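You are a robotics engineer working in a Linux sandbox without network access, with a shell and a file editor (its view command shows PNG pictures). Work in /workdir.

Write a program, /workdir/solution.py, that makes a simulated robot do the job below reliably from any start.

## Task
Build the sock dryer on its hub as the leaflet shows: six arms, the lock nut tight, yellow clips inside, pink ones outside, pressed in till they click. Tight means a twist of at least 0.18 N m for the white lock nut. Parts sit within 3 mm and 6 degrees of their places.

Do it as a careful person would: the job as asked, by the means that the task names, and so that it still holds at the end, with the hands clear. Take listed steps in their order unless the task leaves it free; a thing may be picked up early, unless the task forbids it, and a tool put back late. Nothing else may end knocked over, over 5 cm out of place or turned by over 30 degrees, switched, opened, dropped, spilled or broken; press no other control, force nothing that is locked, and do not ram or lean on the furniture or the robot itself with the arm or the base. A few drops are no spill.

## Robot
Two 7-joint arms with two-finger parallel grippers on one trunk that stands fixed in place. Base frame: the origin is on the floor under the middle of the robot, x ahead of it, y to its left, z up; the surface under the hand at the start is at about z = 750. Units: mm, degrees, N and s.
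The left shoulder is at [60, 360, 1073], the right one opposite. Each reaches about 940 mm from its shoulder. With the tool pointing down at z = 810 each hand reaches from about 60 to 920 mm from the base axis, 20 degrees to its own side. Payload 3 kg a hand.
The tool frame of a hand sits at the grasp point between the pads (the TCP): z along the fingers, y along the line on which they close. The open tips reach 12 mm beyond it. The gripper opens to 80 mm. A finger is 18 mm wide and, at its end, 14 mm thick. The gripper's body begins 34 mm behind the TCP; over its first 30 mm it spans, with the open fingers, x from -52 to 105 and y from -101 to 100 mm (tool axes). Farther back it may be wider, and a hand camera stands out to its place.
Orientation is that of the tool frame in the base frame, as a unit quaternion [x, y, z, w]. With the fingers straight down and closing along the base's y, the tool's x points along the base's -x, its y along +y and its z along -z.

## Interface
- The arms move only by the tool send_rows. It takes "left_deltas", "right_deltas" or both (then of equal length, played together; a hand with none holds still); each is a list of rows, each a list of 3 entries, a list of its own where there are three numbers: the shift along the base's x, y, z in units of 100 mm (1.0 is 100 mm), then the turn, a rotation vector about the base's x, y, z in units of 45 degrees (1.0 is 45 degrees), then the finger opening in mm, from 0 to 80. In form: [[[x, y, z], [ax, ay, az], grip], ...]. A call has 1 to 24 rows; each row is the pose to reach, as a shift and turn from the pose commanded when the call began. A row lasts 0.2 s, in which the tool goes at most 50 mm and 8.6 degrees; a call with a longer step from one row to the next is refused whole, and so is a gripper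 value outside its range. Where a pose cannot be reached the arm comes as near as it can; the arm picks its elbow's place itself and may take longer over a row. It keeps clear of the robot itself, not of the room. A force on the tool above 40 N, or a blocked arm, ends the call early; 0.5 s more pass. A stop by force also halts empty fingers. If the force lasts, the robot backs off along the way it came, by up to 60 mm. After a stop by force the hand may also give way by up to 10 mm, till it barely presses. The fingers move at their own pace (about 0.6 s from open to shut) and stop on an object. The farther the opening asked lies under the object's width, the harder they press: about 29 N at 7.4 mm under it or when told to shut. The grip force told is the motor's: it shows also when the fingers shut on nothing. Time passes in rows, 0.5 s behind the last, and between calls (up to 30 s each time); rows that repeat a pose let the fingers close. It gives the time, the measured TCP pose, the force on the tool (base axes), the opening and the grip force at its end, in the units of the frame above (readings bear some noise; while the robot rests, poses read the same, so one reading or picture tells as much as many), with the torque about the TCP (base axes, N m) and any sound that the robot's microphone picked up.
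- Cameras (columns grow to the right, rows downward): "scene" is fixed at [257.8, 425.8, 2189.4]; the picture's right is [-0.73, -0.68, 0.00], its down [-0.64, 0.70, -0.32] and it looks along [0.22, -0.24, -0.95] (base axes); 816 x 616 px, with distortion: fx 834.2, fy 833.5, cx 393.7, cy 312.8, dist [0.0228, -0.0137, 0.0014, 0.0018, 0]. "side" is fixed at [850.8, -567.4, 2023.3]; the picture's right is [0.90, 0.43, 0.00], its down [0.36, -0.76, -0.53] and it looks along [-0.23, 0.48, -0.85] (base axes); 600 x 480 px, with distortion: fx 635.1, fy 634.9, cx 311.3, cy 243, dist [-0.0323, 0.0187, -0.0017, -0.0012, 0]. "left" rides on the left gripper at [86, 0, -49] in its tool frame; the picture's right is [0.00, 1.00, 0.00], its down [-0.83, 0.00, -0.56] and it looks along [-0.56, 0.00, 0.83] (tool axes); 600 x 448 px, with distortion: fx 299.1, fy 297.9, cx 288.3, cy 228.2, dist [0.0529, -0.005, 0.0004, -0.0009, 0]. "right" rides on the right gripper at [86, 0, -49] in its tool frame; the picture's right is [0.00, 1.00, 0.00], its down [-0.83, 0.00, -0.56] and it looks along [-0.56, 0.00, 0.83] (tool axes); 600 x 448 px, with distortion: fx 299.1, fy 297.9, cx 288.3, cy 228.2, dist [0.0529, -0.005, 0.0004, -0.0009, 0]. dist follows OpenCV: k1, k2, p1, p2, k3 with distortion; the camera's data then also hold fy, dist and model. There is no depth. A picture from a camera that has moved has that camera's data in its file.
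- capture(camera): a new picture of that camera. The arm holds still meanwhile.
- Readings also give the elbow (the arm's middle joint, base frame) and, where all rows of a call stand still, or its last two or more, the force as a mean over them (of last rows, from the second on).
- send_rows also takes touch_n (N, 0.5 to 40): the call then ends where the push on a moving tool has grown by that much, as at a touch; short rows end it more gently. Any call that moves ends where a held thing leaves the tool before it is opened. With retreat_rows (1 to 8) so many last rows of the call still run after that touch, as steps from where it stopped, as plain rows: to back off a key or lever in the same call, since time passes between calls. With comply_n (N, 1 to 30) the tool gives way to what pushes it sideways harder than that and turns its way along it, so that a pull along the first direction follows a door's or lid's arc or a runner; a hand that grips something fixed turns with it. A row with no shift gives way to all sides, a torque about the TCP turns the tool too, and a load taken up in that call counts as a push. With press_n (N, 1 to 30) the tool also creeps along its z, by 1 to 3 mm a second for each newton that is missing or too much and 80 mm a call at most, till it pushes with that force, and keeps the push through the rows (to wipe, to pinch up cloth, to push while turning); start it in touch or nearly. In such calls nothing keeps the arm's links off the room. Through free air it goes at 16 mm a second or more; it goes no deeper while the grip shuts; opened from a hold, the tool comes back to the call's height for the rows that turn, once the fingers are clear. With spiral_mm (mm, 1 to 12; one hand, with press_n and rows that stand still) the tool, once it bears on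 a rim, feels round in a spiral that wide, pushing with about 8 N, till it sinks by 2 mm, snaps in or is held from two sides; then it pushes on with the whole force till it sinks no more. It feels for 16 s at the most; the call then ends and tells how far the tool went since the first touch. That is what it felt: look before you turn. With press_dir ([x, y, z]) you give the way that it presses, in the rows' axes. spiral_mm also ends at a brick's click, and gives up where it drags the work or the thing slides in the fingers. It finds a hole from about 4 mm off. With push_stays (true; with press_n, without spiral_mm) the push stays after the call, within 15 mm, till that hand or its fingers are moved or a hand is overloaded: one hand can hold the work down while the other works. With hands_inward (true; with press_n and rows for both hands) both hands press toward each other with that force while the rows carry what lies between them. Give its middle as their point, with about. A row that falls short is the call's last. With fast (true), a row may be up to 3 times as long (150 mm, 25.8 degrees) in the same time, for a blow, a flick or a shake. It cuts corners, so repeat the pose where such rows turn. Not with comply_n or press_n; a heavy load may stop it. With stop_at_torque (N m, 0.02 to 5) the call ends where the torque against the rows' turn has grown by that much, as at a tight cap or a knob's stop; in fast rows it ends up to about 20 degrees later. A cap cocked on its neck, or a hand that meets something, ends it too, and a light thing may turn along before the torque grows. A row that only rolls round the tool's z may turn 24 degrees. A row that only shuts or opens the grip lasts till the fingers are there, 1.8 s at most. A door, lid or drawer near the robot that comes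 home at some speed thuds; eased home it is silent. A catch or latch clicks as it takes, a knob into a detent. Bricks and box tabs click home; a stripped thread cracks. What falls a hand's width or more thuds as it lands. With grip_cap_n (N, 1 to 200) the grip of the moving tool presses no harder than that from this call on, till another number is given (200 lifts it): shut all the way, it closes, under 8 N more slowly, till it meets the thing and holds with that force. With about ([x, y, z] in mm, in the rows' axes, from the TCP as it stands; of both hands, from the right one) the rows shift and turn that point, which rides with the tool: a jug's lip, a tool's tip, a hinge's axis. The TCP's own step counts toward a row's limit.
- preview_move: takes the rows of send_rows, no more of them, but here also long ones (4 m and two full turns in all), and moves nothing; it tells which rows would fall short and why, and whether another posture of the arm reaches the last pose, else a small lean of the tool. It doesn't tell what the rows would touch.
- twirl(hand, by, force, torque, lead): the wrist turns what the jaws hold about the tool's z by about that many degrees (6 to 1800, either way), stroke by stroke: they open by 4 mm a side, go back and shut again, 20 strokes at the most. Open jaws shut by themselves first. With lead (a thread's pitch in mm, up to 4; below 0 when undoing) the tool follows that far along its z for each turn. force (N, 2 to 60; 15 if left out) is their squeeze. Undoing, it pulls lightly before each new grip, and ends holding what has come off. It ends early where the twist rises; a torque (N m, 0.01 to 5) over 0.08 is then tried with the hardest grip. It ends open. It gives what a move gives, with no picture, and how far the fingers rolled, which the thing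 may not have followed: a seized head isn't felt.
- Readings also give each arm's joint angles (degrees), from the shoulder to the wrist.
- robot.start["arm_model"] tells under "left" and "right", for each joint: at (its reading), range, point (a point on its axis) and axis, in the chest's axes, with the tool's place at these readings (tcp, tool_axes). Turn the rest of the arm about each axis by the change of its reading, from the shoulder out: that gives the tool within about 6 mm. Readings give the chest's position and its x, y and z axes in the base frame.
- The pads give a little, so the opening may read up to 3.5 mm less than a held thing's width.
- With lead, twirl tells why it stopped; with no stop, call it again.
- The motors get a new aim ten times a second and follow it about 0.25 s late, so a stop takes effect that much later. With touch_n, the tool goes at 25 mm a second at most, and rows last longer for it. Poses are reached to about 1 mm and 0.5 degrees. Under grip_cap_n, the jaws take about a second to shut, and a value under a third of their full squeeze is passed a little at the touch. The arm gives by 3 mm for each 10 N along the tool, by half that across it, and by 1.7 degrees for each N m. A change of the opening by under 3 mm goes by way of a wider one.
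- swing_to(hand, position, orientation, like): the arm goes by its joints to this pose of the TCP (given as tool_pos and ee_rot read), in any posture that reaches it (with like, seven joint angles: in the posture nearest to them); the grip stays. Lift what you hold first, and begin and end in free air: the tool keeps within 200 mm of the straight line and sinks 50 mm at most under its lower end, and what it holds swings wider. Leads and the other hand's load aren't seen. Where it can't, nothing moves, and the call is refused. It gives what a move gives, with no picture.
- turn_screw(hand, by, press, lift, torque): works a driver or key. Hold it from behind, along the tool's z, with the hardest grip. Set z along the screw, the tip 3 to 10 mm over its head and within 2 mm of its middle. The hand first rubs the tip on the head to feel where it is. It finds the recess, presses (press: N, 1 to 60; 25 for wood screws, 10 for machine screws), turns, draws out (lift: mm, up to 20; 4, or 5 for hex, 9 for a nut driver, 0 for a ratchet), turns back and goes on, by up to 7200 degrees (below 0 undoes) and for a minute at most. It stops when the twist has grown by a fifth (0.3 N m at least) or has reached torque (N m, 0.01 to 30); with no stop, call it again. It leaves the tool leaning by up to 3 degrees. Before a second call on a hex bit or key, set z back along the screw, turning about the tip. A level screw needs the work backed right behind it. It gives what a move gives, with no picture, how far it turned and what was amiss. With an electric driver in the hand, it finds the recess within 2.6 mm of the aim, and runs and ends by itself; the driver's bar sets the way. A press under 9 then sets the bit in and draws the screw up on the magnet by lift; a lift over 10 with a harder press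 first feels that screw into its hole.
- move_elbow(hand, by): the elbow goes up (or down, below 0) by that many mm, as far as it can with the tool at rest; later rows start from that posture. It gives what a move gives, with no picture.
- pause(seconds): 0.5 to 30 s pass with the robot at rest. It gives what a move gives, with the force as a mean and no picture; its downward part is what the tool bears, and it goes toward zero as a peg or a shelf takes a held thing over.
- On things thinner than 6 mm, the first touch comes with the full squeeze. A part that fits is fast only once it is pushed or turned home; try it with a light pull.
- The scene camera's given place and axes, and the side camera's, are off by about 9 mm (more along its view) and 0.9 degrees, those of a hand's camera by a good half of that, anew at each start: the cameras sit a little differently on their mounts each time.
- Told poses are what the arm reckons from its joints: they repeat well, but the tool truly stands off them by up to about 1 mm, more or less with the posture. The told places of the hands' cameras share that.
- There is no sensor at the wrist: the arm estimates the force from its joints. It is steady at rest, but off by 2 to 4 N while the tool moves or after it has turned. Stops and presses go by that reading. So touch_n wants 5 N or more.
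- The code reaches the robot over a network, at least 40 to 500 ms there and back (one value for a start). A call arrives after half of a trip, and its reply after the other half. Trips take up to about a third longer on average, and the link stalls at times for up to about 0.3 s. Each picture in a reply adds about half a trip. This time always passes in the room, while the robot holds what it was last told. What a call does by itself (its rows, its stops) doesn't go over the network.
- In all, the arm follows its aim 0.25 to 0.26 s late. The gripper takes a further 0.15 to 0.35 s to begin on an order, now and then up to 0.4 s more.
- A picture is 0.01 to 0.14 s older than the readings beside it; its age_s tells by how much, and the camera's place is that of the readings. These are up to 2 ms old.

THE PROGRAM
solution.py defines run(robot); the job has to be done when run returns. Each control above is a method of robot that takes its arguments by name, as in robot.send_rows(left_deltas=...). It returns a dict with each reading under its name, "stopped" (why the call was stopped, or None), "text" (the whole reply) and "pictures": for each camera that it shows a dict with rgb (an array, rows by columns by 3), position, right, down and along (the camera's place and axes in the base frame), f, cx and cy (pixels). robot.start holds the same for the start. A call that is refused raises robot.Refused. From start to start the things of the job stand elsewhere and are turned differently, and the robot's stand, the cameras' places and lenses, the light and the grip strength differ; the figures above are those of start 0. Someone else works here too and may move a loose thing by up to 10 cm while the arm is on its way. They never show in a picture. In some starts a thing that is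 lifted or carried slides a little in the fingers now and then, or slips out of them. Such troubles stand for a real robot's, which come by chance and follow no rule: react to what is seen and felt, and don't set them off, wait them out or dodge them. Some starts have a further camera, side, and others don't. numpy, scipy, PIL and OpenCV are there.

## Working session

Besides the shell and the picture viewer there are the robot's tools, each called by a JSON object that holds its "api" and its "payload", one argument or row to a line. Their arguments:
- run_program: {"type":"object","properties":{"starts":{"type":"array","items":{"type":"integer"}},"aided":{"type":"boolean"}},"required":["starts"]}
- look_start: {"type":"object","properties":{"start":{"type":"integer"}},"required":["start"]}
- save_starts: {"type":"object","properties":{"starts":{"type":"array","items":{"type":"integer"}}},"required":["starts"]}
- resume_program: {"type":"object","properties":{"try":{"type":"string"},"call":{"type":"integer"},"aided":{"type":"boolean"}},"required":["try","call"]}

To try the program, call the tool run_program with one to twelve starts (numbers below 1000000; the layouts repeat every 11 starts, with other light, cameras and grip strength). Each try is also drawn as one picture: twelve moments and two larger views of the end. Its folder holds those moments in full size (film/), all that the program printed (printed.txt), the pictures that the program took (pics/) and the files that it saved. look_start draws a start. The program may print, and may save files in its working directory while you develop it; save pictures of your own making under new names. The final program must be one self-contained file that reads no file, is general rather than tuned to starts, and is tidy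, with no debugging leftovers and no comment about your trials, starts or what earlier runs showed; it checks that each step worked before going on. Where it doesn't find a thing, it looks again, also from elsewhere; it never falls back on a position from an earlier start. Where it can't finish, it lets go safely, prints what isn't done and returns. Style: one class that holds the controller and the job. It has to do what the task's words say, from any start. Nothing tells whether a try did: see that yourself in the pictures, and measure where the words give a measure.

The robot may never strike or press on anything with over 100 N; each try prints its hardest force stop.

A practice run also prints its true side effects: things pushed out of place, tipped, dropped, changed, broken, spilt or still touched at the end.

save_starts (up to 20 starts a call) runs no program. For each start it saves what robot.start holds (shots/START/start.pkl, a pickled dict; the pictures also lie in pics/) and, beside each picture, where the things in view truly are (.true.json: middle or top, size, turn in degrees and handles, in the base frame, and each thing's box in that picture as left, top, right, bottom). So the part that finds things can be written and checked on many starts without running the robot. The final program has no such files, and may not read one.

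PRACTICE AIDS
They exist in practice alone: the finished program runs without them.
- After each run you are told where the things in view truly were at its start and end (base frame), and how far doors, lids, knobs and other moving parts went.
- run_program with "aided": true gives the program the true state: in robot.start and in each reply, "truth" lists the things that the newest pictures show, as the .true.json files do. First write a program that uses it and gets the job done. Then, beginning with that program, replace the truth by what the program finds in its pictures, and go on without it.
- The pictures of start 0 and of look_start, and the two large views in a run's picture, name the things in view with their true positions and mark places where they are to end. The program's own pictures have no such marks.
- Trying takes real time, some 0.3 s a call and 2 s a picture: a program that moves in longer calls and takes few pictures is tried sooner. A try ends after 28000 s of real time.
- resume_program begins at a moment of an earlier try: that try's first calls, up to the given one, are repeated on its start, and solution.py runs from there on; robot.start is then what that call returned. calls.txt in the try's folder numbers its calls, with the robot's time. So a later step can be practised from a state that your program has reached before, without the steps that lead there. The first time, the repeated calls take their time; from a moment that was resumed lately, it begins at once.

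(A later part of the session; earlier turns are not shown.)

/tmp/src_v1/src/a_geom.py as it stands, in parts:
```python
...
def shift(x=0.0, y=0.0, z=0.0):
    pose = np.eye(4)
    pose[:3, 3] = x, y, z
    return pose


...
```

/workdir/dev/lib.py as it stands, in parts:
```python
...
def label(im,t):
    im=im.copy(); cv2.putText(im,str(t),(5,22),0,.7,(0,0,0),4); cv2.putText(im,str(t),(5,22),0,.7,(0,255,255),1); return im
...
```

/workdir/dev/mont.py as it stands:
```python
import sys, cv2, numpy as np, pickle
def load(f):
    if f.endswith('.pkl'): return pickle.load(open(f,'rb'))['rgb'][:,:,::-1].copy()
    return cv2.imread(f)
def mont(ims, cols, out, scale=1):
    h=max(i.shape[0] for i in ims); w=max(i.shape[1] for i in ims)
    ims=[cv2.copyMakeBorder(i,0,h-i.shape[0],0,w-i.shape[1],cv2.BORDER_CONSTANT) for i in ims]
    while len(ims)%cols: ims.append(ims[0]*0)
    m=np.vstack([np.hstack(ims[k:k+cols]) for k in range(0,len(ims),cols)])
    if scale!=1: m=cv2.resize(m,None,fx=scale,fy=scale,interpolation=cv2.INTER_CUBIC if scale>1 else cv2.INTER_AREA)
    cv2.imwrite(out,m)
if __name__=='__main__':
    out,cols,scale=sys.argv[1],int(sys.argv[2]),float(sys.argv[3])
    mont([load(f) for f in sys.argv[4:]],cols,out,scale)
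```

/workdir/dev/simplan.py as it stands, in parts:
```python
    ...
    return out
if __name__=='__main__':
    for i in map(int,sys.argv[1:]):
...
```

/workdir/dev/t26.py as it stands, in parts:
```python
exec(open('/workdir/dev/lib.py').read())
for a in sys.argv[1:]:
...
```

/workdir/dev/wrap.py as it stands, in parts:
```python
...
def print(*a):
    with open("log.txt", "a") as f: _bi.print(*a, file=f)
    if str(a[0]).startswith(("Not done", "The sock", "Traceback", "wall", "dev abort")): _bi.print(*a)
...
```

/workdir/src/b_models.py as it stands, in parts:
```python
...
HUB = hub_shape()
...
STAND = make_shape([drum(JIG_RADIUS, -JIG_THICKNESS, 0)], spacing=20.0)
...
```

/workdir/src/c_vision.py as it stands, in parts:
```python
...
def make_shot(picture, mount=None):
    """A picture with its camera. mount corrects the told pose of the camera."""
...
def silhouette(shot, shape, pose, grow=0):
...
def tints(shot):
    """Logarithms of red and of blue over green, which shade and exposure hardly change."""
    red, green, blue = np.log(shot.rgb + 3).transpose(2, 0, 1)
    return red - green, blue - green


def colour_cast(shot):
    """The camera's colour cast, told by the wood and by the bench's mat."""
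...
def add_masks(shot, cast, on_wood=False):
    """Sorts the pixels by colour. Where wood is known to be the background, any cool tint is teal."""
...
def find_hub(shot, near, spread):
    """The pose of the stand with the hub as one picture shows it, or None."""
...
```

```bash
cd /workdir; cat src/c_vision.py
```

```text
# ---------------------------------------------------------------- pictures

def make_shot(picture, mount=None):
    """A picture with its camera. mount corrects the told pose of the camera."""
    told = shift(*picture["position"])
    left, _, right = np.linalg.svd(np.array([picture["right"], picture["down"], picture["along"]], float).T)
    told[:3, :3] = left @ right
    rgb = cv2.GaussianBlur(np.asarray(picture["rgb"], np.float32), (0, 0), 0.7)
    return SimpleNamespace(told=told, pose=told if mount is None else told @ mount, rgb=rgb, masks={},
                           focal=np.array([picture["f"], picture.get("fy", picture["f"])], float),
                           centre=np.array([picture["cx"], picture["cy"]], float),
                           dist=np.r_[picture.get("dist", []), np.zeros(5)][:5],
                           hidden=np.zeros(rgb.shape[:2], np.uint8))


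def project(shot, points):
    local = (np.asarray(points, float) - shot.pose[:3, 3]) @ shot.pose[:3, :3]
    depth = np.maximum(local[..., 2], 1e-3)
    x, y = np.clip(local[..., 0] / depth, -2, 2), np.clip(local[..., 1] / depth, -2, 2)
    k1, k2, p1, p2, k3 = shot.dist
    r = np.minimum(x * x + y * y, 2.5)
    gain = 1 + r * (k1 + r * (k2 + r * k3))
    bent = [x * gain + 2 * p1 * x * y + p2 * (r + 2 * x * x), y * gain + p1 * (r + 2 * y * y) + 2 * p2 * x * y]
    return np.stack(bent, -1) * shot.focal + shot.centre


def sample(image, pixels, outside=0):
    """The image at a list or a grid of pixels."""
    grid = np.asarray(pixels, np.float32)
    if grid.ndim == 2:
        return sample(image, grid[None], outside)[0] if len(grid) else np.zeros((0,) + image.shape[2:])
    return cv2.remap(image, grid, None, cv2.INTER_LINEAR, borderValue=outside)


def silhouette(shot, shape, pose, grow=0):
    mask = np.zeros(shot.hidden.shape, np.uint8)
    for corners in shape.solids:
        points = apply(pose, corners)
        ahead = (points - shot.pose[:3, 3]) @ shot.pose[:3, 2] > 5
        if ahead.sum() > 2:
            hull = cv2.convexHull((project(shot, points[ahead]) * 8).astype(np.int32))
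            cv2.fillConvexPoly(mask, hull, 1, shift=3)
    return cv2.dilate(mask, np.ones((2 * grow + 1,) * 2, np.uint8)) if grow else mask


def match_edges(shot, shape, pose, reach, colour=None):
    """Looks across each visible edge for its place in the picture, up to reach pixels away.

    With a colour it takes only the outline and looks for the end of that colour's mask."""
    index, outline = visible_edges(shape, apply(inverse(pose), shot.pose[:3, 3]))
    if colour:
        index = index[outline]
    points = apply(pose, shape.points[index])
    pixels = project(shot, points)
    keep = np.all((pixels > 6) & (pixels < np.array(shot.hidden.shape[::-1]) - 7), 1)
    keep &= sample(shot.hidden, pixels, 1) == 0
    index, points, pixels = index[keep], points[keep], pixels[keep]
    along = unit(project(shot, points + 0.2 * shape.along[index] @ pose[:3, :3].T) - pixels)
    across = along[:, ::-1] * [1, -1]
    outward = project(shot, points + 0.2 * (shape.first + shape.second)[index] @ pose[:3, :3].T) - pixels
    across[(across * outward).sum(1) < 0] *= -1
    found = SimpleNamespace(shot=shot, points=shape.points[index], across=across, pixels=pixels, weight=np.zeros(0))
    if not len(index):
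        return found
    steps = np.arange(-reach - 1.5, reach + 1.6, 0.5)
    grid = pixels[:, None] + steps[None, :, None] * across[:, None]
    image = shot.masks[colour] if colour else shot.rgb
    profile = sum(sample(image, grid + side * along[:, None]) for side in (-0.8, 0.8)) / 2
    slope = profile[:, :-2] - profile[:, 2:]
    slope = (slope[:, :-2] + 2 * slope[:, 1:-1] + slope[:, 2:]) / 4
    strength = np.maximum(slope, 0) * 60 if colour else np.linalg.norm(slope, axis=2)
    before, middle, after = strength[:, :-2], strength[:, 1:-1], strength[:, 2:]
    steps = steps[3:-3]
    merit = np.where((middle >= before) & (middle > after) & (middle > 3.5),
                     np.sqrt(middle) * np.exp(-0.5 * (steps / reach) ** 2), 0)
    at = np.arange(len(index)), merit.argmax(1)
    bend = np.minimum(before[at] - 2 * middle[at] + after[at], -1e-6)
    offset = steps[at[1]] + np.clip(0.25 * (before[at] - after[at]) / bend, -0.25, 0.25)
    found.pixels = pixels + offset[:, None] * across
    found.weight = np.where(merit[at] > 0, np.minimum(middle[at] / 15, 1), 0)
    return found


def misfit(found, pose):
    return ((project(found.shot, apply(pose, found.points)) - found.pixels) * found.across).sum(1)


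def improve(residuals, weight, guess, spread, scale, rounds=2):
    """Robust Gauss-Newton steps; spread is how far each unknown is expected to lie from zero."""
    prior = 1 / np.asarray(spread, float) ** 2
    for _ in range(rounds):
        error = residuals(guess)
        slopes = np.array([residuals(guess + step) - error for step in 0.01 * np.eye(len(guess))]) / 0.01
        weighted = slopes * weight / (1 + (error / scale) ** 2)
        guess = guess - np.linalg.solve(weighted @ slopes.T + np.diag(prior), weighted @ error + prior * guess)
    return guess


def fit(shots, shape, pose, frame, spread, colour=None, coarse=(), fine=(3, 2, 2)):
    """Moves a shape along and about the axes of frame till its edges lie on those of the pictures.

    Returns the pose and the share of its edges that the pictures confirm."""
    rest, change = inverse(frame) @ pose, np.zeros(6)
    for reach, mask in [(reach, colour) for reach in coarse] + [(reach, None) for reach in fine]:
        found = [match_edges(shot, shape, frame @ from_vector(change) @ rest, reach, mask) for shot in shots]
        weight = np.concatenate([each.weight for each in found])
        if len(weight) < 12:
            return pose, 0.0

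        def residuals(vector):
            moved = frame @ from_vector(vector) @ rest
            return np.concatenate([misfit(each, moved) for each in found])

        change = improve(residuals, weight, change, spread, reach / 3)
    agreement = np.exp(-0.5 * (residuals(change) / 0.8) ** 2) * (weight > 0)
    return frame @ from_vector(change) @ rest, float(agreement.mean())


def tints(shot):
    """Logarithms of red and of blue over green, which shade and exposure hardly change."""
    red, green, blue = np.log(shot.rgb + 3).transpose(2, 0, 1)
    return red - green, blue - green


def colour_cast(shot):
    """The camera's colour cast, told by the wood and by the bench's mat."""
    red, blue = tints(shot)
    lit = (shot.rgb[..., 1] > 40) & (shot.rgb.max(2) < 250)
    wood = lit & (red > 0.1) & (red < 0.4) & (blue < -0.22) & (blue > -0.65)
    mat = lit & (red < -0.55) & (np.abs(blue + 0.05) < 0.17)
    return np.array([np.median(red[wood]) - 0.225 if wood.sum() > 3000 else np.nan,
                     np.median(blue[mat]) + 0.035 if mat.sum() > 15000 else np.nan])


def add_masks(shot, cast, on_wood=False):
    """Sorts the pixels by colour. Where wood is known to be the background, any cool tint is teal."""
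    red, blue = (tint - offset for tint, offset in zip(tints(shot), cast))
    bright = shot.rgb.max(2)
    teal = (red < -0.5) & (blue > 0.025) & (bright > 20) | (red < -0.3) & (blue > 0.04) & (bright > 140)
    yellow = (blue < -0.42 - 1.2 * red) & (blue < -0.6) | (blue < -0.25 - 2.2 * red) & (blue < -0.42) & (bright > 170)
    masks = {"wood": (red > 0.1) & (red < 0.45) & (blue < -0.2) & (blue > -0.7),
             "mat": (red < -0.25) & (blue < 0.025) & (blue > -0.2),
             "teal": teal & (blue < 0.22) | on_wood & (red < -0.22),
             "white": (np.abs(red) < 0.12) & (np.abs(blue) < 0.16) & (bright > 55),
             "yellow": (red > 0) & (red < 0.36) & yellow & (bright > 25),
             "pink": (red > 0.36) & (blue > -0.08) & (bright > 30)}
    shot.masks = {name: mask.astype(np.float32) for name, mask in masks.items()}


def coverage(shot, shape, pose, colour):
    """Of a shape's silhouette: the share in view, the share of that in colour, and the colour round it."""
    pixels = project(shot, apply(pose, shape.points))
    in_view = float(np.mean(sample(shot.hidden, pixels, 1) == 0))
    if in_view == 0:
        return 0.0, 0.0, 1.0
    inside = silhouette(shot, shape, pose)
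    around = cv2.dilate(inside, np.ones((9, 9), np.uint8)) - cv2.dilate(inside, np.ones((3, 3), np.uint8))
    shares = [cv2.mean(shot.masks[colour], area & ~shot.hidden)[0] for area in (inside, around)]
    return in_view, *shares


def sight_lines(shot, pixels):
    matrix = np.array([[shot.focal[0], 0, shot.centre[0]], [0, shot.focal[1], shot.centre[1]], [0, 0, 1]])
    flat = cv2.undistortPoints(np.asarray(pixels, float).reshape(-1, 1, 2), matrix, shot.dist)[:, 0]
    return unit(np.c_[flat, np.ones(len(flat))]) @ shot.pose[:3, :3].T


def ground(shot, pixels, z):
    """Where the sight lines of pixels meet the level z, at most 2.5 m away."""
    rays = sight_lines(shot, pixels)
    length = np.minimum((z - shot.pose[2, 3]) / np.minimum(rays[:, 2], -1e-3), 2500)
    return shot.pose[:3, 3] + rays * length[:, None]


def shadow(shot, shape, pose):
    """The coarse silhouette of a large shape, which may reach behind the camera."""
    rows, columns = shot.hidden.shape
    pixels = np.stack(np.meshgrid(np.arange(1.5, columns, 4), np.arange(1.5, rows, 4)), -1)
    eye = apply(inverse(pose), shot.pose[:3, 3])
    mask = blocked(shape, eye, eye + sight_lines(shot, pixels) @ pose[:3, :3], np.inf).reshape(pixels.shape[:2])
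    return cv2.dilate(cv2.resize(mask.astype(np.uint8), (columns, rows)), np.ones((5, 5), np.uint8))


def vote(shots, colour, levels, low, high, size, cell=2.0, most=8):
    """Places between the corners low and high where, seen from above, a bar of this size has the colour.

    Returns (score, pose) pairs, the best first."""
    length, width = size
    half = int((length / 2 + 22) / cell) + 1
    xs, ys = (np.arange(a - half * cell, b + half * cell, cell) for a, b in zip(low[:2], high[:2]))
    grid = np.stack(np.meshgrid(xs, ys, [0.0], indexing="ij"), -1)[:, :, 0]
    evidence = np.zeros(grid.shape[:2] + (2,), np.float32)
    for shot, z in product(shots, levels):
        pixels = project(shot, grid + [0, 0, z])
        known = sample(shot.hidden, pixels, 1) == 0
        evidence += np.dstack([sample(shot.masks[colour], pixels) * known, known]) / len(levels)
    dx, dy = np.mgrid[-half:half + 1, -half:half + 1] * cell
    yaws = np.arange(0, 180, 7.5) if length > width else [0.0]
    scores = []
    for yaw in np.radians(yaws):
        along, across = dx * np.cos(yaw) + dy * np.sin(yaw), dy * np.cos(yaw) - dx * np.sin(yaw)
        distance = np.hypot(np.maximum(np.abs(along) - (length - width) / 2, 0), across) - width / 2
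        shares = []
        for area in (distance < 0, (distance > 7) & (distance < 20)):
            mean = cv2.filter2D(evidence, -1, (area / area.sum()).astype(np.float32), borderType=cv2.BORDER_CONSTANT)
            shares.append(mean[..., 0] / np.maximum(mean[..., 1] + 0.05, 0.6))
        scores.append(shares[0] - shares[1])
    best, which = np.max(scores, 0), np.argmax(scores, 0)
    places = []
    while len(places) < most and best.max() > 0.3:
        at = np.unravel_index(best.argmax(), best.shape)
        pose = shift(*grid[at][:2], np.mean(levels)) @ turn("z", yaws[which[at]])
        places.append((float(best[at]), pose))
        local = apply(inverse(pose), grid)
        best[np.hypot(np.maximum(np.abs(local[..., 0]) - 0.6 * (length - width), 0), local[..., 1]) < width + 8] = 0
    return places


def slot_yaw(shot, frame, radii):
    """How far the hub's slots, empty or with arms in them, are turned in a frame: the wedges are redder."""
    angles = np.radians(np.arange(0, 360, 0.5))
    circle = np.c_[np.cos(angles), np.sin(angles), np.zeros(len(angles))]
    red = sum(sample(shot.rgb, project(shot, apply(frame, radius * circle)))[:, 0] for radius in radii)
    return np.degrees(np.angle(-(red * np.exp(6j * angles)).sum())) / 6


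def find_leaflet(shots, jig):
    """The leaflet's pose: white along the border of its face, the mat before and beside its foot."""
    shots = [SimpleNamespace(**{**vars(shot), "hidden": shot.hidden | shadow(shot, STAND, jig)}) for shot in shots]
    paper = np.vstack([leaflet_face(np.linspace(-200, 200, 11), (8, 25)), leaflet_face((-203, 203), (50, 90, 140))])
    mat = np.vstack([box((-10, -25), np.linspace(-200, 200, 11), [0]), box((-2, 5, 12), (-232, 232), [0])])
    yaw, out, aside, best = 0.0, 270.0, 0.0, 0.0
    foot = shift(*jig[:3, 3]) @ shift(z=-JIG_HEIGHT)
    for yaws, outs, asides in ((np.arange(-48, 49, 4), np.arange(-180, 181, 10), np.arange(-240, 241, 20)),
                               (np.arange(-4, 4.1, 1), np.arange(-12, 13, 3), np.arange(-40, 41, 5))):
        offsets = box(out + outs, aside + asides, [0])
        for angle in yaw + yaws:
            score = 0
            for colour, points in (("white", paper), ("mat", mat)):
                places = apply(foot @ turn("z", angle), offsets[:, None] + points)
                votes = seen = 0
                for shot in shots:
                    pixels = project(shot, places)
                    known = sample(shot.hidden, pixels, 1) == 0
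                    votes, seen = votes + known * (2 * sample(shot.masks[colour], pixels) - 1), seen + known
                score = score + (votes / np.maximum(seen, 1)).mean(1) / 2
            if score.max() > best:
                best, yaw, (out, aside, _) = score.max(), angle, offsets[score.argmax()]
    pose = foot @ turn("z", yaw) @ shift(out, aside)
    return fit(shots, LEAFLET, pose, pose, (15, 15, 0.01, 0.01, 0.01, 3), "white", (16, 8, 4))[0]


def find_legs(shots, jig):
    """The stand's pose, turned on by one slot if that is where the screws of its legs show in the wood."""
    def contrast(pose):
        spots = np.array([apply(pose @ top, np.vstack([(0, 0, 0), ring(10, 0, sides=6)])) for top in LEG_TOPS])
        wood = np.concatenate([sample(shot.masks["wood"], project(shot, spots)) for shot in shots])
        return np.maximum(wood[:, 1:].min(1) - wood[:, 0], 0).sum()

    return max(jig, jig @ turn("z", 60), key=contrast)


def stand_places(shots):
    """Places where the pictures show a wooden disc with the mat round it, the likeliest first."""
    level = TABLE_Z + JIG_HEIGHT
    plain = [SimpleNamespace(**{**vars(shot), "hidden": (shot.masks["wood"] + shot.masks["mat"] == 0).astype(np.uint8)})
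             for shot in shots]
    places = []
    for score, pose in vote(plain, "wood", [level], (300, -350), (850, 350), (305, 305), 5, 4):
        around = apply(pose, ring(JIG_RADIUS + 30, 0, sides=72))
        mat = np.max([sample(shot.masks["mat"], project(shot, around)) for shot in shots], 0).mean()
        if mat > 0.3:
            places.append((score + mat, pose[:3, 3]))
    return [place for _, place in sorted(places, key=lambda each: -each[0])]


def find_hub(shot, near, spread):
    """The pose of the stand with the hub as one picture shows it, or None."""
    places = vote([shot], "white", [near[2] + 12], near - spread, near + spread, (84, 84), 1.5, 2)
    best = 0.68, None
    for (_, place), yaw in product(places, range(0, 60, 10)):
        pose = shift(z=-12) @ place @ turn("z", yaw)
        pose, _ = fit([shot], HUB, pose, pose, (5, 5, 5, 0.1, 0.1, 5), fine=(6, 4, 2))
        pose, agreement = fit([shot], JIG, pose, pose, (5, 5, 5, 0.7, 0.7, 5), fine=(6, 4, 2, 2))
        best = max(best, (agreement, pose), key=lambda found: found[0])
    return best[1]


def told_mount(tools, cameras):
    """Where the robot reckons the camera on the hand, and by how much its told places stand off that."""
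    tools, cameras = np.array(tools), np.array(cameras)
    terms = np.vstack([np.c_[tool[:3, :3], np.eye(3)] for tool in tools] + [0.2 * np.eye(6)[3:]])
    solution = np.linalg.lstsq(terms, np.r_[(cameras - tools)[:, :3, 3].ravel(), 0, 0, 0], rcond=None)[0]
    mount = shift(*solution[:3])
    mount[:3, :3] = Rotation.from_matrix((inverse(tools) @ cameras)[:, :3, :3]).mean().as_matrix()
    return mount, solution[3:]


def true_mount(found, correction, jig):
    """The camera's offset from its told pose, and the stand's pose, from edges found in several pictures."""
    def posed(vector):
        for each, sag in zip(found, vector[12:].reshape(-1, 3)):
            each.shot.pose = shift(*sag) @ correction @ each.shot.told @ from_vector(vector[:6])
        return jig @ from_vector(vector[6:12])

    def residuals(vector):
        pose = posed(vector)
        return np.concatenate([misfit(each, pose) for each in found])

    spread = [5, 5, 5, 0.6, 0.6, 0.6, 30, 30, 0.1, 0.02, 0.02, 10] + [0.06] * 3 * len(found)
    guess = np.zeros(len(spread))
    for scale in (30, 1, 0.6):
        guess = improve(residuals, np.concatenate([each.weight for each in found]), guess, spread, scale, 3)
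        found = [match_edges(each.shot, JIG, posed(guess), 2) for each in found]
    return from_vector(guess[:6]), jig @ shift(*guess[6:9]) @ turn("z", guess[11])


def refit(shots, kind, guesses, spread, frame=None, coarse=(8, 5, 3)):
    """The best fit of a part from several first guesses: its pose, and a score from 0 to 1."""
    best = guesses[0], 0.0
    for guess in guesses:
        about = shift(*apply(guess, kind.middle)) if frame is None else frame
        pose, agreement = fit(shots, kind.shape, guess, about, spread, kind.colour, coarse, (2, 2))
        in_view, coloured, _ = np.transpose([coverage(shot, kind.shape, pose, kind.colour) for shot in shots])
        score = agreement * np.average(coloured, weights=in_view + 1e-6)
        if score > best[1]:
            best = pose, score
    return best


def guess_lies(shots, evidence, kind, point, count=16):
    """The poses near a point that best suit each picture's evidence for a part, all turned differently."""
    def backing(points):
        return sum(sample(image, project(shot, points)) for shot, image in zip(shots, evidence))

    places = point + box(*[np.arange(-60, 61, 5)] * 2, np.arange(-9, 52, 5))
    places = places[np.argsort(-backing(places))[:600]]
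    points = (kind.shape.cloud - kind.middle)[::len(kind.shape.cloud) // 40]
    slopes = [np.eye(4)] + [turn(axis, angle) for axis, angle in product("xy", (-25, 25))]
    turns, scores = [], []
    for lie, slope, yaw in product(kind.lies, slopes, range(0, 360, 12)):
        turns.append(turn("z", yaw) @ slope @ lie)
        scores.append(backing(places[:, None] + apply(turns[-1], points)).mean(1) + slope[2, 2])
    turns, scores = np.array(turns), np.array(scores)
    for _ in range(count):
        which, where = np.unravel_index(scores.argmax(), scores.shape)
        yield shift(*places[where]) @ turns[which] @ shift(*np.negative(kind.middle))
        for yaw in kind.alike:
            scores[(turns * (turns[which] @ turn("z", yaw))).sum((1, 2)) > 3.5] = -np.inf


def look_alikes(kind, pose):
    """A pose and those that may be mistaken for it: the part turned over, or end for end, about its middle."""
    middle = shift(*kind.middle)
    turns = [np.eye(4)] + [turn(axis, angle) for axis, angle in product("xyz", (90, 180, 270))]
    return [pose @ middle @ each @ inverse(middle) for each in turns]


def guess_poses(shot, kind, unexplained):
    """For each place where the unexplained colour suggests an upright part, the poses to try."""
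    _, labels, stats, _ = cv2.connectedComponentsWithStats(unexplained)
    foot = TABLE_Z + kind.stands
    for label in 1 + np.flatnonzero((stats[1:, 4] > 60) & (stats[1:, 4] < 60000)):
        pixels = np.argwhere(labels == label)[::5, ::-1]
        points = ground(shot, pixels, foot + kind.middle[2])
        distance = np.median(np.linalg.norm(points - shot.pose[:3, 3], axis=1))
        if distance > SIGHT or stats[label, 4] * (distance / shot.focal[0]) ** 2 < 0.4 * np.prod(kind.size):
            continue
        levels = foot + kind.middle[2] * np.array([0.3, 0.8, 1.3, 1.8])
        low, high = np.percentile(points, [1, 99], axis=0)
        if max(high - low) < 400:
            for _, place in vote([shot], kind.colour, levels, low, high, kind.size, most=2 * kind.count):
                yield [shift(*place[:2, 3], foot) @ turn("z", bearing(place[:, 0]) + yaw) for yaw in kind.yaws]
```

```bash
cd /workdir; cat runs/024_start78/pics/027_left.json; cat > dev/t29.py <<'E'
exec(open('/workdir/dev/lib.py').read())
def load(f):
    p=json.load(open(f.replace('.png','.json'))); p['rgb']=cv2.imread(f)[:,:,::-1]; return p
if __name__=='__main__':
    fs=sorted(glob.glob('runs/024_start78/pics/*.png'))[4:16]
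    mont([label(cv2.imread(f),os.path.basename(f)) for f in fs],4,'v/a.png',0.7)
E
python3 dev/t29.py
```

```text
{"position": [538.0, -16.3, 1019.6], "right": [-0.3833, -0.8771, -0.2895], "down": [-0.9184, 0.3288, 0.2198], "along": [-0.0976, 0.3501, -0.9316], "f": 299.1, "cx": 288.3, "cy": 228.2, "fy": 297.9, "dist": [0.0529, -0.005, 0.0004, -0.0009, 0], "model": "radial", "age_s": 0.108}
```

View /workdir/v/a.png

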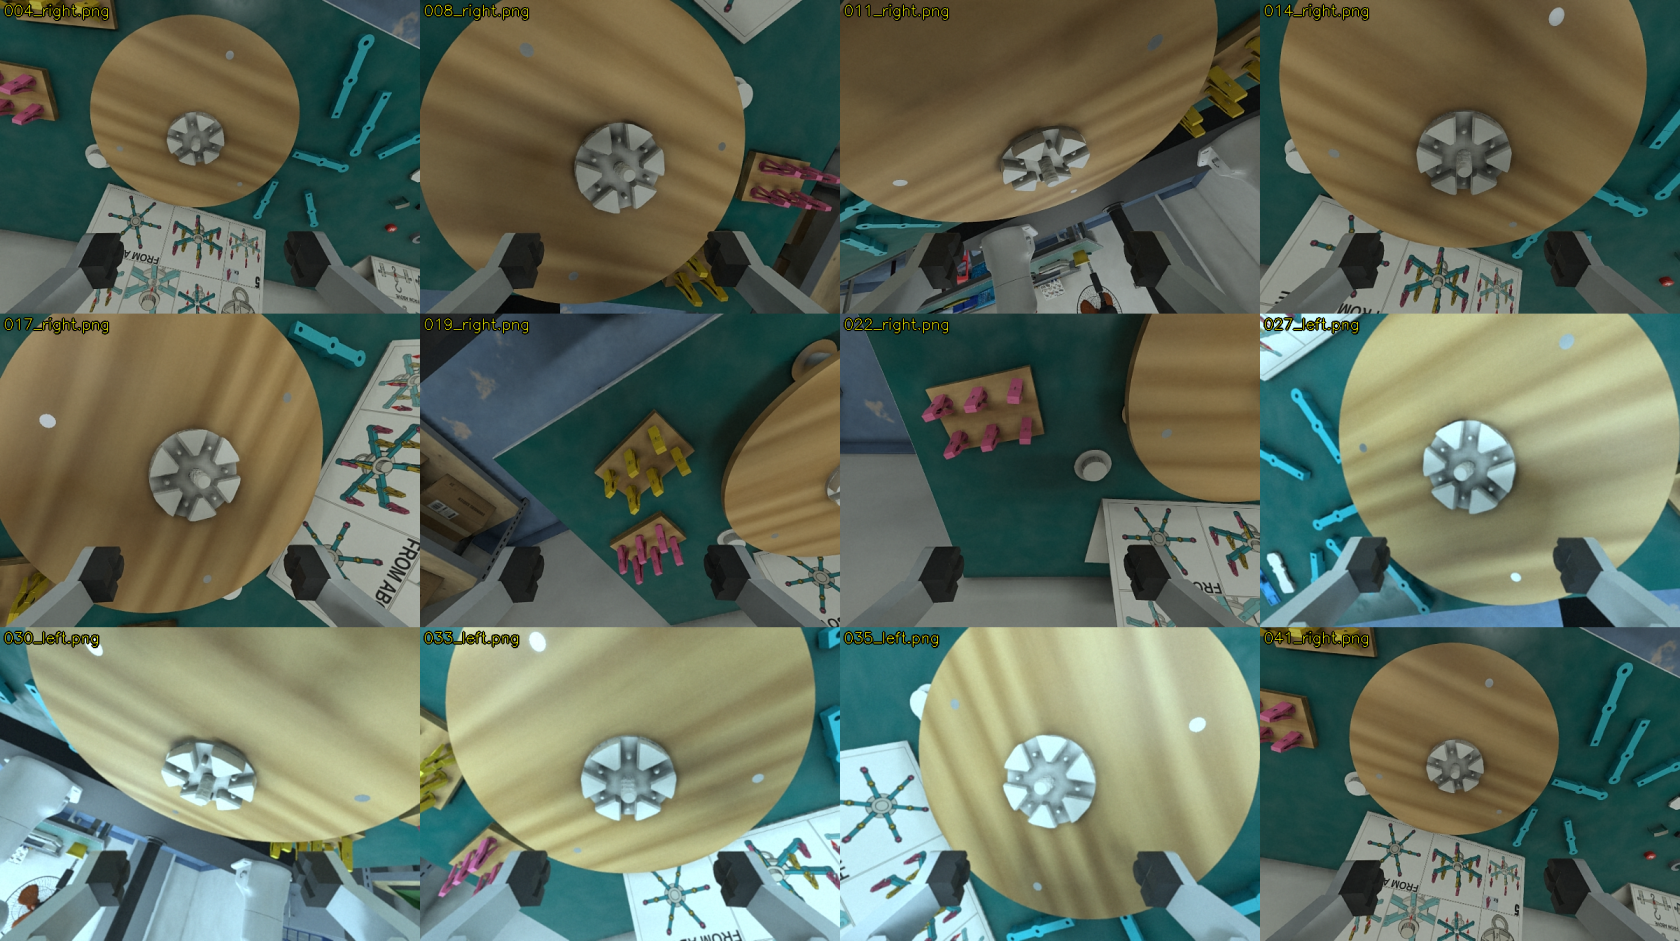

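```bash
cd /workdir; cat > dev/t30.py <<'E'
exec(open('/workdir/dev/t29.py').read().split("if __name__")[0])
fs=sorted(glob.glob('runs/024_start78/pics/*.png'))[:15]
ims=[]
for f in fs:
    s=make_shot(load(f)); c=colour_cast(s); add_masks(s,np.nan_to_num(c)); red,blue=tints(s)
    hub=silhouette(s,HUB,shift(520,50,828))>0; hub=cv2.erode(np.uint8(hub),np.ones((15,15)))>0
    wood=(cv2.erode(silhouette(s,STAND,shift(520,50,828)),np.ones((25,25)))>0)&~(silhouette(s,HUB,shift(520,50,828),10)>0)
    pr=lambda m:(np.percentile(red[m],[10,50,90]),np.percentile(blue[m],[10,50,90])) if m.sum() else None
    print(os.path.basename(f),c,'hub',pr(hub),'wood',pr(wood),'white',s.masks['white'][hub].mean() if hub.sum() else None, find_hub(s,np.array([520,50,828.]),25) is not None)
E
python3 dev/t30.py
```

```text
000_left.png [ nan 0.08] hub (array([-0.21, -0.2 , -0.17]), array([0.  , 0.03, 0.04])) wood (array([-0.03, -0.01,  0.01]), array([-0.33, -0.27, -0.22])) white 0.0024958402 False
000_right.png [-0.06 -0.03] hub (array([-0.04, -0.03, -0.02]), array([-0.1 , -0.07, -0.04])) wood (array([0.15, 0.17, 0.2 ]), array([-0.47, -0.43, -0.39])) white 0.97411513 True
000_scene.png [-0.08 -0.02] hub (array([-0.03, -0.03, -0.  ]), array([-0.07, -0.04, -0.  ])) wood (array([0.12, 0.14, 0.16]), array([-0.35, -0.3 , -0.28])) white 0.97722095 True
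000_side.png [-0.01 -0.07] hub (array([0.02, 0.03, 0.08]), array([-0.17, -0.11, -0.08])) wood (array([0.21, 0.22, 0.25]), array([-0.5 , -0.46, -0.43])) white 1.0 True
004_right.png [-0.06 -0.03] hub (array([-0.04, -0.03, -0.02]), array([-0.09, -0.07, -0.06])) wood (array([0.15, 0.17, 0.2 ]), array([-0.47, -0.42, -0.38])) white 0.9917145 True
008_right.png [-0.06 -0.03] hub (array([-0.04, -0.04, -0.02]), array([-0.1 , -0.07, -0.05])) wood (array([0.14, 0.17, 0.2 ]), array([-0.46, -0.41, -0.37])) white 0.93149173 True
011_right.png [-0.05   nan] hub (array([-0.05, -0.03,  0.06]), array([-0.2 , -0.08, -0.03])) wood (array([0.14, 0.17, 0.2 ]), array([-0.45, -0.41, -0.34])) white 0.78387254 True
014_right.png [-0.05 -0.03] hub (array([-0.04, -0.03, -0.02]), array([-0.11, -0.08, -0.07])) wood (array([0.15, 0.18, 0.21]), array([-0.47, -0.44, -0.4 ])) white 0.90010935 True
017_right.png [-0.06 -0.03] hub (array([-0.04, -0.03, -0.02]), array([-0.09, -0.07, -0.06])) wood (array([0.13, 0.16, 0.21]), array([-0.46, -0.41, -0.32])) white 0.9852152 True
019_right.png [-0.05 -0.03] hub (array([-0.04,  0.04,  0.06]), array([-0.18, -0.16, -0.03])) wood (array([0.15, 0.17, 0.2 ]), array([-0.49, -0.44, -0.4 ])) white 0.9734513 False
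022_right.png [-0.05 -0.03] hub None wood (array([0.15, 0.17, 0.2 ]), array([-0.49, -0.44, -0.41])) white None False
027_left.png [ nan 0.08] hub (array([-0.22, -0.2 , -0.19]), array([-0.  ,  0.02,  0.04])) wood (array([-0.04, -0.01,  0.02]), array([-0.32, -0.26, -0.2 ])) white 0.0012486792 False
030_left.png [nan nan] hub (array([-0.21, -0.19, -0.13]), array([-0.03,  0.  ,  0.04])) wood (array([-0.04, -0.02,  0.01]), array([-0.29, -0.25, -0.2 ])) white 0.056305658 False
033_left.png [ nan 0.08] hub (array([-0.22, -0.2 , -0.19]), array([0.01, 0.03, 0.03])) wood (array([-0.03, -0.01,  0.03]), array([-0.33, -0.3 , -0.22])) white 0.0018824514 False
035_left.png [ nan 0.08] hub (array([-0.21, -0.2 , -0.17]), array([0.  , 0.03, 0.04])) wood (array([-0.05, -0.01,  0.02]), array([-0.33, -0.28, -0.17])) white 0.0016456922 False
```

{"api": "save_starts", "payload": {
  "starts": [1000,1001,1002,1003,1004,1005,1006,1007,1008,1009,1010,1011,1012,1013,1014,1015,1016,1017,1018,1019]
}}

```text
shots/1000: start.pkl, pics/000_scene.true.json, pics/000_right.true.json, pics/000_left.true.json, pics/000_side.true.json
shots/1001: start.pkl, pics/000_scene.true.json, pics/000_right.true.json, pics/000_left.true.json, pics/000_side.true.json
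shots/1002: start.pkl, pics/000_scene.true.json, pics/000_right.true.json, pics/000_left.true.json, pics/000_side.true.json
shots/1003: start.pkl, pics/000_scene.true.json, pics/000_right.true.json, pics/000_left.true.json, pics/000_side.true.json
shots/1004: start.pkl, pics/000_scene.true.json, pics/000_right.true.json, pics/000_left.true.json, pics/000_side.true.json
shots/1005: start.pkl, pics/000_scene.true.json, pics/000_right.true.json, pics/000_left.true.json, pics/000_side.true.json
shots/1006: start.pkl, pics/000_scene.true.json, pics/000_right.true.json, pics/000_left.true.json, pics/000_side.true.json
shots/1007: start.pkl, pics/000_scene.true.json, pics/000_right.true.json, pics/000_left.true.json, pics/000_side.true.json
shots/1008: start.pkl, pics/000_scene.true.json, pics/000_right.true.json, pics/000_left.true.json, pics/000_side.true.json
shots/1009: start.pkl, pics/000_scene.true.json, pics/000_right.true.json, pics/000_left.true.json, pics/000_side.true.json
shots/1010: start.pkl, pics/000_scene.true.json, pics/000_right.true.json, pics/000_left.true.json, pics/000_side.true.json
shots/1011: start.pkl, pics/000_scene.true.json, pics/000_right.true.json, pics/000_left.true.json, pics/000_side.true.json
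shots/1012: start.pkl, pics/000_scene.true.json, pics/000_right.true.json, pics/000_left.true.json, pics/000_side.true.json
shots/1013: start.pkl, pics/000_scene.true.json, pics/000_right.true.json, pics/000_left.true.json, pics/000_side.true.json
shots/1014: start.pkl, pics/000_scene.true.json, pics/000_right.true.json, pics/000_left.true.json, pics/000_side.true.json
shots/1015: start.pkl, pics/000_scene.true.json, pics/000_right.true.json, pics/000_left.true.json, pics/000_side.true.json
shots/1016: start.pkl, pics/000_scene.true.json, pics/000_right.true.json, pics/000_left.true.json, pics/000_side.true.json
shots/1017: start.pkl, pics/000_scene.true.json, pics/000_right.true.json, pics/000_left.true.json, pics/000_side.true.json
shots/1018: start.pkl, pics/000_scene.true.json, pics/000_right.true.json, pics/000_left.true.json, pics/000_side.true.json
shots/1019: start.pkl, pics/000_scene.true.json, pics/000_right.true.json, pics/000_left.true.json, pics/000_side.true.json
```

```bash
cd /workdir; ls shots | tr '\n' ' '; du -sh shots; df -h . | tail -1
```

```text
0 1 10 1000 1001 1002 1003 1004 1005 1006 1007 1008 1009 1010 1011 1012 1013 1014 1015 1016 1017 1018 1019 11 12 13 14 15 16 17 18 19 2 20 21 22 23 24 25 26 27 28 29 3 30 4 5 6 7 8 9 288M	shots
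/dev/vda        252G  9.9G   72G  13% /
```

{"api": "save_starts", "payload": {
  "starts": [1020,1021,1022,1023,1024,1025,1026,1027,1028,1029,1030,1031,1032,1033,1034,1035,1036,1037,1038,1039]
}}

```text
shots/1020: start.pkl, pics/000_scene.true.json, pics/000_right.true.json, pics/000_left.true.json, pics/000_side.true.json
shots/1021: start.pkl, pics/000_scene.true.json, pics/000_right.true.json, pics/000_left.true.json, pics/000_side.true.json
shots/1022: start.pkl, pics/000_scene.true.json, pics/000_right.true.json, pics/000_left.true.json, pics/000_side.true.json
shots/1023: start.pkl, pics/000_scene.true.json, pics/000_right.true.json, pics/000_left.true.json, pics/000_side.true.json
shots/1024: start.pkl, pics/000_scene.true.json, pics/000_right.true.json, pics/000_left.true.json, pics/000_side.true.json
shots/1025: start.pkl, pics/000_scene.true.json, pics/000_right.true.json, pics/000_left.true.json, pics/000_side.true.json
shots/1026: start.pkl, pics/000_scene.true.json, pics/000_right.true.json, pics/000_left.true.json, pics/000_side.true.json
shots/1027: start.pkl, pics/000_scene.true.json, pics/000_right.true.json, pics/000_left.true.json, pics/000_side.true.json
shots/1028: start.pkl, pics/000_scene.true.json, pics/000_right.true.json, pics/000_left.true.json, pics/000_side.true.json
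shots/1029: start.pkl, pics/000_scene.true.json, pics/000_right.true.json, pics/000_left.true.json, pics/000_side.true.json
shots/1030: start.pkl, pics/000_scene.true.json, pics/000_right.true.json, pics/000_left.true.json, pics/000_side.true.json
shots/1031: start.pkl, pics/000_scene.true.json, pics/000_right.true.json, pics/000_left.true.json, pics/000_side.true.json
shots/1032: start.pkl, pics/000_scene.true.json, pics/000_right.true.json, pics/000_left.true.json, pics/000_side.true.json
shots/1033: start.pkl, pics/000_scene.true.json, pics/000_right.true.json, pics/000_left.true.json, pics/000_side.true.json
shots/1034: start.pkl, pics/000_scene.true.json, pics/000_right.true.json, pics/000_left.true.json, pics/000_side.true.json
shots/1035: start.pkl, pics/000_scene.true.json, pics/000_right.true.json, pics/000_left.true.json, pics/000_side.true.json
shots/1036: start.pkl, pics/000_scene.true.json, pics/000_right.true.json, pics/000_left.true.json, pics/000_side.true.json
shots/1037: start.pkl, pics/000_scene.true.json, pics/000_right.true.json, pics/000_left.true.json, pics/000_side.true.json
shots/1038: start.pkl, pics/000_scene.true.json, pics/000_right.true.json, pics/000_left.true.json, pics/000_side.true.json
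shots/1039: start.pkl, pics/000_scene.true.json, pics/000_right.true.json, pics/000_left.true.json, pics/000_side.true.json
```

{"api": "save_starts", "payload": {
  "starts": [1040,1041,1042,1043,1044,1045,1046,1047,1048,1049,1050,1051,1052,1053,1054,1055,1056,1057,1058,1059]
}}

```text
shots/1040: start.pkl, pics/000_scene.true.json, pics/000_right.true.json, pics/000_left.true.json, pics/000_side.true.json
shots/1041: start.pkl, pics/000_scene.true.json, pics/000_right.true.json, pics/000_left.true.json, pics/000_side.true.json
shots/1042: start.pkl, pics/000_scene.true.json, pics/000_right.true.json, pics/000_left.true.json, pics/000_side.true.json
shots/1043: start.pkl, pics/000_scene.true.json, pics/000_right.true.json, pics/000_left.true.json, pics/000_side.true.json
shots/1044: start.pkl, pics/000_scene.true.json, pics/000_right.true.json, pics/000_left.true.json, pics/000_side.true.json
shots/1045: start.pkl, pics/000_scene.true.json, pics/000_right.true.json, pics/000_left.true.json, pics/000_side.true.json
shots/1046: start.pkl, pics/000_scene.true.json, pics/000_right.true.json, pics/000_left.true.json, pics/000_side.true.json
shots/1047: start.pkl, pics/000_scene.true.json, pics/000_right.true.json, pics/000_left.true.json, pics/000_side.true.json
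shots/1048: start.pkl, pics/000_scene.true.json, pics/000_right.true.json, pics/000_left.true.json, pics/000_side.true.json
shots/1049: start.pkl, pics/000_scene.true.json, pics/000_right.true.json, pics/000_left.true.json, pics/000_side.true.json
shots/1050: start.pkl, pics/000_scene.true.json, pics/000_right.true.json, pics/000_left.true.json, pics/000_side.true.json
shots/1051: start.pkl, pics/000_scene.true.json, pics/000_right.true.json, pics/000_left.true.json, pics/000_side.true.json
shots/1052: start.pkl, pics/000_scene.true.json, pics/000_right.true.json, pics/000_left.true.json, pics/000_side.true.json
shots/1053: start.pkl, pics/000_scene.true.json, pics/000_right.true.json, pics/000_left.true.json, pics/000_side.true.json
shots/1054: start.pkl, pics/000_scene.true.json, pics/000_right.true.json, pics/000_left.true.json, pics/000_side.true.json
shots/1055: start.pkl, pics/000_scene.true.json, pics/000_right.true.json, pics/000_left.true.json, pics/000_side.true.json
shots/1056: start.pkl, pics/000_scene.true.json, pics/000_right.true.json, pics/000_left.true.json, pics/000_side.true.json
shots/1057: start.pkl, pics/000_scene.true.json, pics/000_right.true.json, pics/000_left.true.json, pics/000_side.true.json
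shots/1058: start.pkl, pics/000_scene.true.json, pics/000_right.true.json, pics/000_left.true.json, pics/000_side.true.json
shots/1059: start.pkl, pics/000_scene.true.json, pics/000_right.true.json, pics/000_left.true.json, pics/000_side.true.json
```

{"api": "save_starts", "payload": {
  "starts": [1060,1061,1062,1063,1064,1065,1066,1067,1068,1069,1070,1071,1072,1073,1074,1075,1076,1077,1078,1079]
}}

```text
shots/1060: start.pkl, pics/000_scene.true.json, pics/000_right.true.json, pics/000_left.true.json, pics/000_side.true.json
shots/1061: start.pkl, pics/000_scene.true.json, pics/000_right.true.json, pics/000_left.true.json, pics/000_side.true.json
shots/1062: start.pkl, pics/000_scene.true.json, pics/000_right.true.json, pics/000_left.true.json, pics/000_side.true.json
shots/1063: start.pkl, pics/000_scene.true.json, pics/000_right.true.json, pics/000_left.true.json, pics/000_side.true.json
shots/1064: start.pkl, pics/000_scene.true.json, pics/000_right.true.json, pics/000_left.true.json, pics/000_side.true.json
shots/1065: start.pkl, pics/000_scene.true.json, pics/000_right.true.json, pics/000_left.true.json, pics/000_side.true.json
shots/1066: start.pkl, pics/000_scene.true.json, pics/000_right.true.json, pics/000_left.true.json, pics/000_side.true.json
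shots/1067: start.pkl, pics/000_scene.true.json, pics/000_right.true.json, pics/000_left.true.json, pics/000_side.true.json
shots/1068: start.pkl, pics/000_scene.true.json, pics/000_right.true.json, pics/000_left.true.json, pics/000_side.true.json
shots/1069: start.pkl, pics/000_scene.true.json, pics/000_right.true.json, pics/000_left.true.json, pics/000_side.true.json
shots/1070: start.pkl, pics/000_scene.true.json, pics/000_right.true.json, pics/000_left.true.json, pics/000_side.true.json
shots/1071: start.pkl, pics/000_scene.true.json, pics/000_right.true.json, pics/000_left.true.json, pics/000_side.true.json
shots/1072: start.pkl, pics/000_scene.true.json, pics/000_right.true.json, pics/000_left.true.json, pics/000_side.true.json
shots/1073: start.pkl, pics/000_scene.true.json, pics/000_right.true.json, pics/000_left.true.json, pics/000_side.true.json
shots/1074: start.pkl, pics/000_scene.true.json, pics/000_right.true.json, pics/000_left.true.json, pics/000_side.true.json
shots/1075: start.pkl, pics/000_scene.true.json, pics/000_right.true.json, pics/000_left.true.json, pics/000_side.true.json
shots/1076: start.pkl, pics/000_scene.true.json, pics/000_right.true.json, pics/000_left.true.json, pics/000_side.true.json
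shots/1077: start.pkl, pics/000_scene.true.json, pics/000_right.true.json, pics/000_left.true.json, pics/000_side.true.json
shots/1078: start.pkl, pics/000_scene.true.json, pics/000_right.true.json, pics/000_left.true.json, pics/000_side.true.json
shots/1079: start.pkl, pics/000_scene.true.json, pics/000_right.true.json, pics/000_left.true.json, pics/000_side.true.json
```

{"api": "save_starts", "payload": {
  "starts": [1080,1081,1082,1083,1084,1085,1086,1087,1088,1089,1090,1091,1092,1093,1094,1095,1096,1097,1098,1099]
}}

```text
shots/1080: start.pkl, pics/000_scene.true.json, pics/000_right.true.json, pics/000_left.true.json, pics/000_side.true.json
shots/1081: start.pkl, pics/000_scene.true.json, pics/000_right.true.json, pics/000_left.true.json, pics/000_side.true.json
shots/1082: start.pkl, pics/000_scene.true.json, pics/000_right.true.json, pics/000_left.true.json, pics/000_side.true.json
shots/1083: start.pkl, pics/000_scene.true.json, pics/000_right.true.json, pics/000_left.true.json, pics/000_side.true.json
shots/1084: start.pkl, pics/000_scene.true.json, pics/000_right.true.json, pics/000_left.true.json, pics/000_side.true.json
shots/1085: start.pkl, pics/000_scene.true.json, pics/000_right.true.json, pics/000_left.true.json, pics/000_side.true.json
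shots/1086: start.pkl, pics/000_scene.true.json, pics/000_right.true.json, pics/000_left.true.json, pics/000_side.true.json
shots/1087: start.pkl, pics/000_scene.true.json, pics/000_right.true.json, pics/000_left.true.json, pics/000_side.true.json
shots/1088: start.pkl, pics/000_scene.true.json, pics/000_right.true.json, pics/000_left.true.json, pics/000_side.true.json
shots/1089: start.pkl, pics/000_scene.true.json, pics/000_right.true.json, pics/000_left.true.json, pics/000_side.true.json
shots/1090: start.pkl, pics/000_scene.true.json, pics/000_right.true.json, pics/000_left.true.json, pics/000_side.true.json
shots/1091: start.pkl, pics/000_scene.true.json, pics/000_right.true.json, pics/000_left.true.json, pics/000_side.true.json
shots/1092: start.pkl, pics/000_scene.true.json, pics/000_right.true.json, pics/000_left.true.json, pics/000_side.true.json
shots/1093: start.pkl, pics/000_scene.true.json, pics/000_right.true.json, pics/000_left.true.json, pics/000_side.true.json
shots/1094: start.pkl, pics/000_scene.true.json, pics/000_right.true.json, pics/000_left.true.json, pics/000_side.true.json
shots/1095: start.pkl, pics/000_scene.true.json, pics/000_right.true.json, pics/000_left.true.json, pics/000_side.true.json
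shots/1096: start.pkl, pics/000_scene.true.json, pics/000_right.true.json, pics/000_left.true.json, pics/000_side.true.json
shots/1097: start.pkl, pics/000_scene.true.json, pics/000_right.true.json, pics/000_left.true.json, pics/000_side.true.json
shots/1098: start.pkl, pics/000_scene.true.json, pics/000_right.true.json, pics/000_left.true.json, pics/000_side.true.json
shots/1099: start.pkl, pics/000_scene.true.json, pics/000_right.true.json, pics/000_left.true.json, pics/000_side.true.json
```

{"api": "save_starts", "payload": {
  "starts": [1100,1101,1102,1103,1104,1105,1106,1107,1108,1109,1110,1111,1112,1113,1114,1115,1116,1117,1118,1119]
}}

```text
shots/1100: start.pkl, pics/000_scene.true.json, pics/000_right.true.json, pics/000_left.true.json, pics/000_side.true.json
shots/1101: start.pkl, pics/000_scene.true.json, pics/000_right.true.json, pics/000_left.true.json, pics/000_side.true.json
shots/1102: start.pkl, pics/000_scene.true.json, pics/000_right.true.json, pics/000_left.true.json, pics/000_side.true.json
shots/1103: start.pkl, pics/000_scene.true.json, pics/000_right.true.json, pics/000_left.true.json, pics/000_side.true.json
shots/1104: start.pkl, pics/000_scene.true.json, pics/000_right.true.json, pics/000_left.true.json, pics/000_side.true.json
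shots/1105: start.pkl, pics/000_scene.true.json, pics/000_right.true.json, pics/000_left.true.json, pics/000_side.true.json
shots/1106: start.pkl, pics/000_scene.true.json, pics/000_right.true.json, pics/000_left.true.json, pics/000_side.true.json
shots/1107: start.pkl, pics/000_scene.true.json, pics/000_right.true.json, pics/000_left.true.json, pics/000_side.true.json
shots/1108: start.pkl, pics/000_scene.true.json, pics/000_right.true.json, pics/000_left.true.json, pics/000_side.true.json
shots/1109: start.pkl, pics/000_scene.true.json, pics/000_right.true.json, pics/000_left.true.json, pics/000_side.true.json
shots/1110: start.pkl, pics/000_scene.true.json, pics/000_right.true.json, pics/000_left.true.json, pics/000_side.true.json
shots/1111: start.pkl, pics/000_scene.true.json, pics/000_right.true.json, pics/000_left.true.json, pics/000_side.true.json
shots/1112: start.pkl, pics/000_scene.true.json, pics/000_right.true.json, pics/000_left.true.json, pics/000_side.true.json
shots/1113: start.pkl, pics/000_scene.true.json, pics/000_right.true.json, pics/000_left.true.json, pics/000_side.true.json
shots/1114: start.pkl, pics/000_scene.true.json, pics/000_right.true.json, pics/000_left.true.json, pics/000_side.true.json
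shots/1115: start.pkl, pics/000_scene.true.json, pics/000_right.true.json, pics/000_left.true.json, pics/000_side.true.json
shots/1116: start.pkl, pics/000_scene.true.json, pics/000_right.true.json, pics/000_left.true.json, pics/000_side.true.json
shots/1117: start.pkl, pics/000_scene.true.json, pics/000_right.true.json, pics/000_left.true.json, pics/000_side.true.json
shots/1118: start.pkl, pics/000_scene.true.json, pics/000_right.true.json, pics/000_left.true.json, pics/000_side.true.json
shots/1119: start.pkl, pics/000_scene.true.json, pics/000_right.true.json, pics/000_left.true.json, pics/000_side.true.json
```

{"api": "save_starts", "payload": {
  "starts": [1120,1121,1122,1123,1124,1125,1126,1127,1128,1129,1130,1131,1132,1133,1134,1135,1136,1137,1138,1139]
}}

```text
shots/1120: start.pkl, pics/000_scene.true.json, pics/000_right.true.json, pics/000_left.true.json, pics/000_side.true.json
shots/1121: start.pkl, pics/000_scene.true.json, pics/000_right.true.json, pics/000_left.true.json, pics/000_side.true.json
shots/1122: start.pkl, pics/000_scene.true.json, pics/000_right.true.json, pics/000_left.true.json, pics/000_side.true.json
shots/1123: start.pkl, pics/000_scene.true.json, pics/000_right.true.json, pics/000_left.true.json, pics/000_side.true.json
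shots/1124: start.pkl, pics/000_scene.true.json, pics/000_right.true.json, pics/000_left.true.json, pics/000_side.true.json
shots/1125: start.pkl, pics/000_scene.true.json, pics/000_right.true.json, pics/000_left.true.json, pics/000_side.true.json
shots/1126: start.pkl, pics/000_scene.true.json, pics/000_right.true.json, pics/000_left.true.json, pics/000_side.true.json
shots/1127: start.pkl, pics/000_scene.true.json, pics/000_right.true.json, pics/000_left.true.json, pics/000_side.true.json
shots/1128: start.pkl, pics/000_scene.true.json, pics/000_right.true.json, pics/000_left.true.json, pics/000_side.true.json
shots/1129: start.pkl, pics/000_scene.true.json, pics/000_right.true.json, pics/000_left.true.json, pics/000_side.true.json
shots/1130: start.pkl, pics/000_scene.true.json, pics/000_right.true.json, pics/000_left.true.json, pics/000_side.true.json
shots/1131: start.pkl, pics/000_scene.true.json, pics/000_right.true.json, pics/000_left.true.json, pics/000_side.true.json
shots/1132: start.pkl, pics/000_scene.true.json, pics/000_right.true.json, pics/000_left.true.json, pics/000_side.true.json
shots/1133: start.pkl, pics/000_scene.true.json, pics/000_right.true.json, pics/000_left.true.json, pics/000_side.true.json
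shots/1134: start.pkl, pics/000_scene.true.json, pics/000_right.true.json, pics/000_left.true.json, pics/000_side.true.json
shots/1135: start.pkl, pics/000_scene.true.json, pics/000_right.true.json, pics/000_left.true.json, pics/000_side.true.json
shots/1136: start.pkl, pics/000_scene.true.json, pics/000_right.true.json, pics/000_left.true.json, pics/000_side.true.json
shots/1137: start.pkl, pics/000_scene.true.json, pics/000_right.true.json, pics/000_left.true.json, pics/000_side.true.json
shots/1138: start.pkl, pics/000_scene.true.json, pics/000_right.true.json, pics/000_left.true.json, pics/000_side.true.json
shots/1139: start.pkl, pics/000_scene.true.json, pics/000_right.true.json, pics/000_left.true.json, pics/000_side.true.json
```

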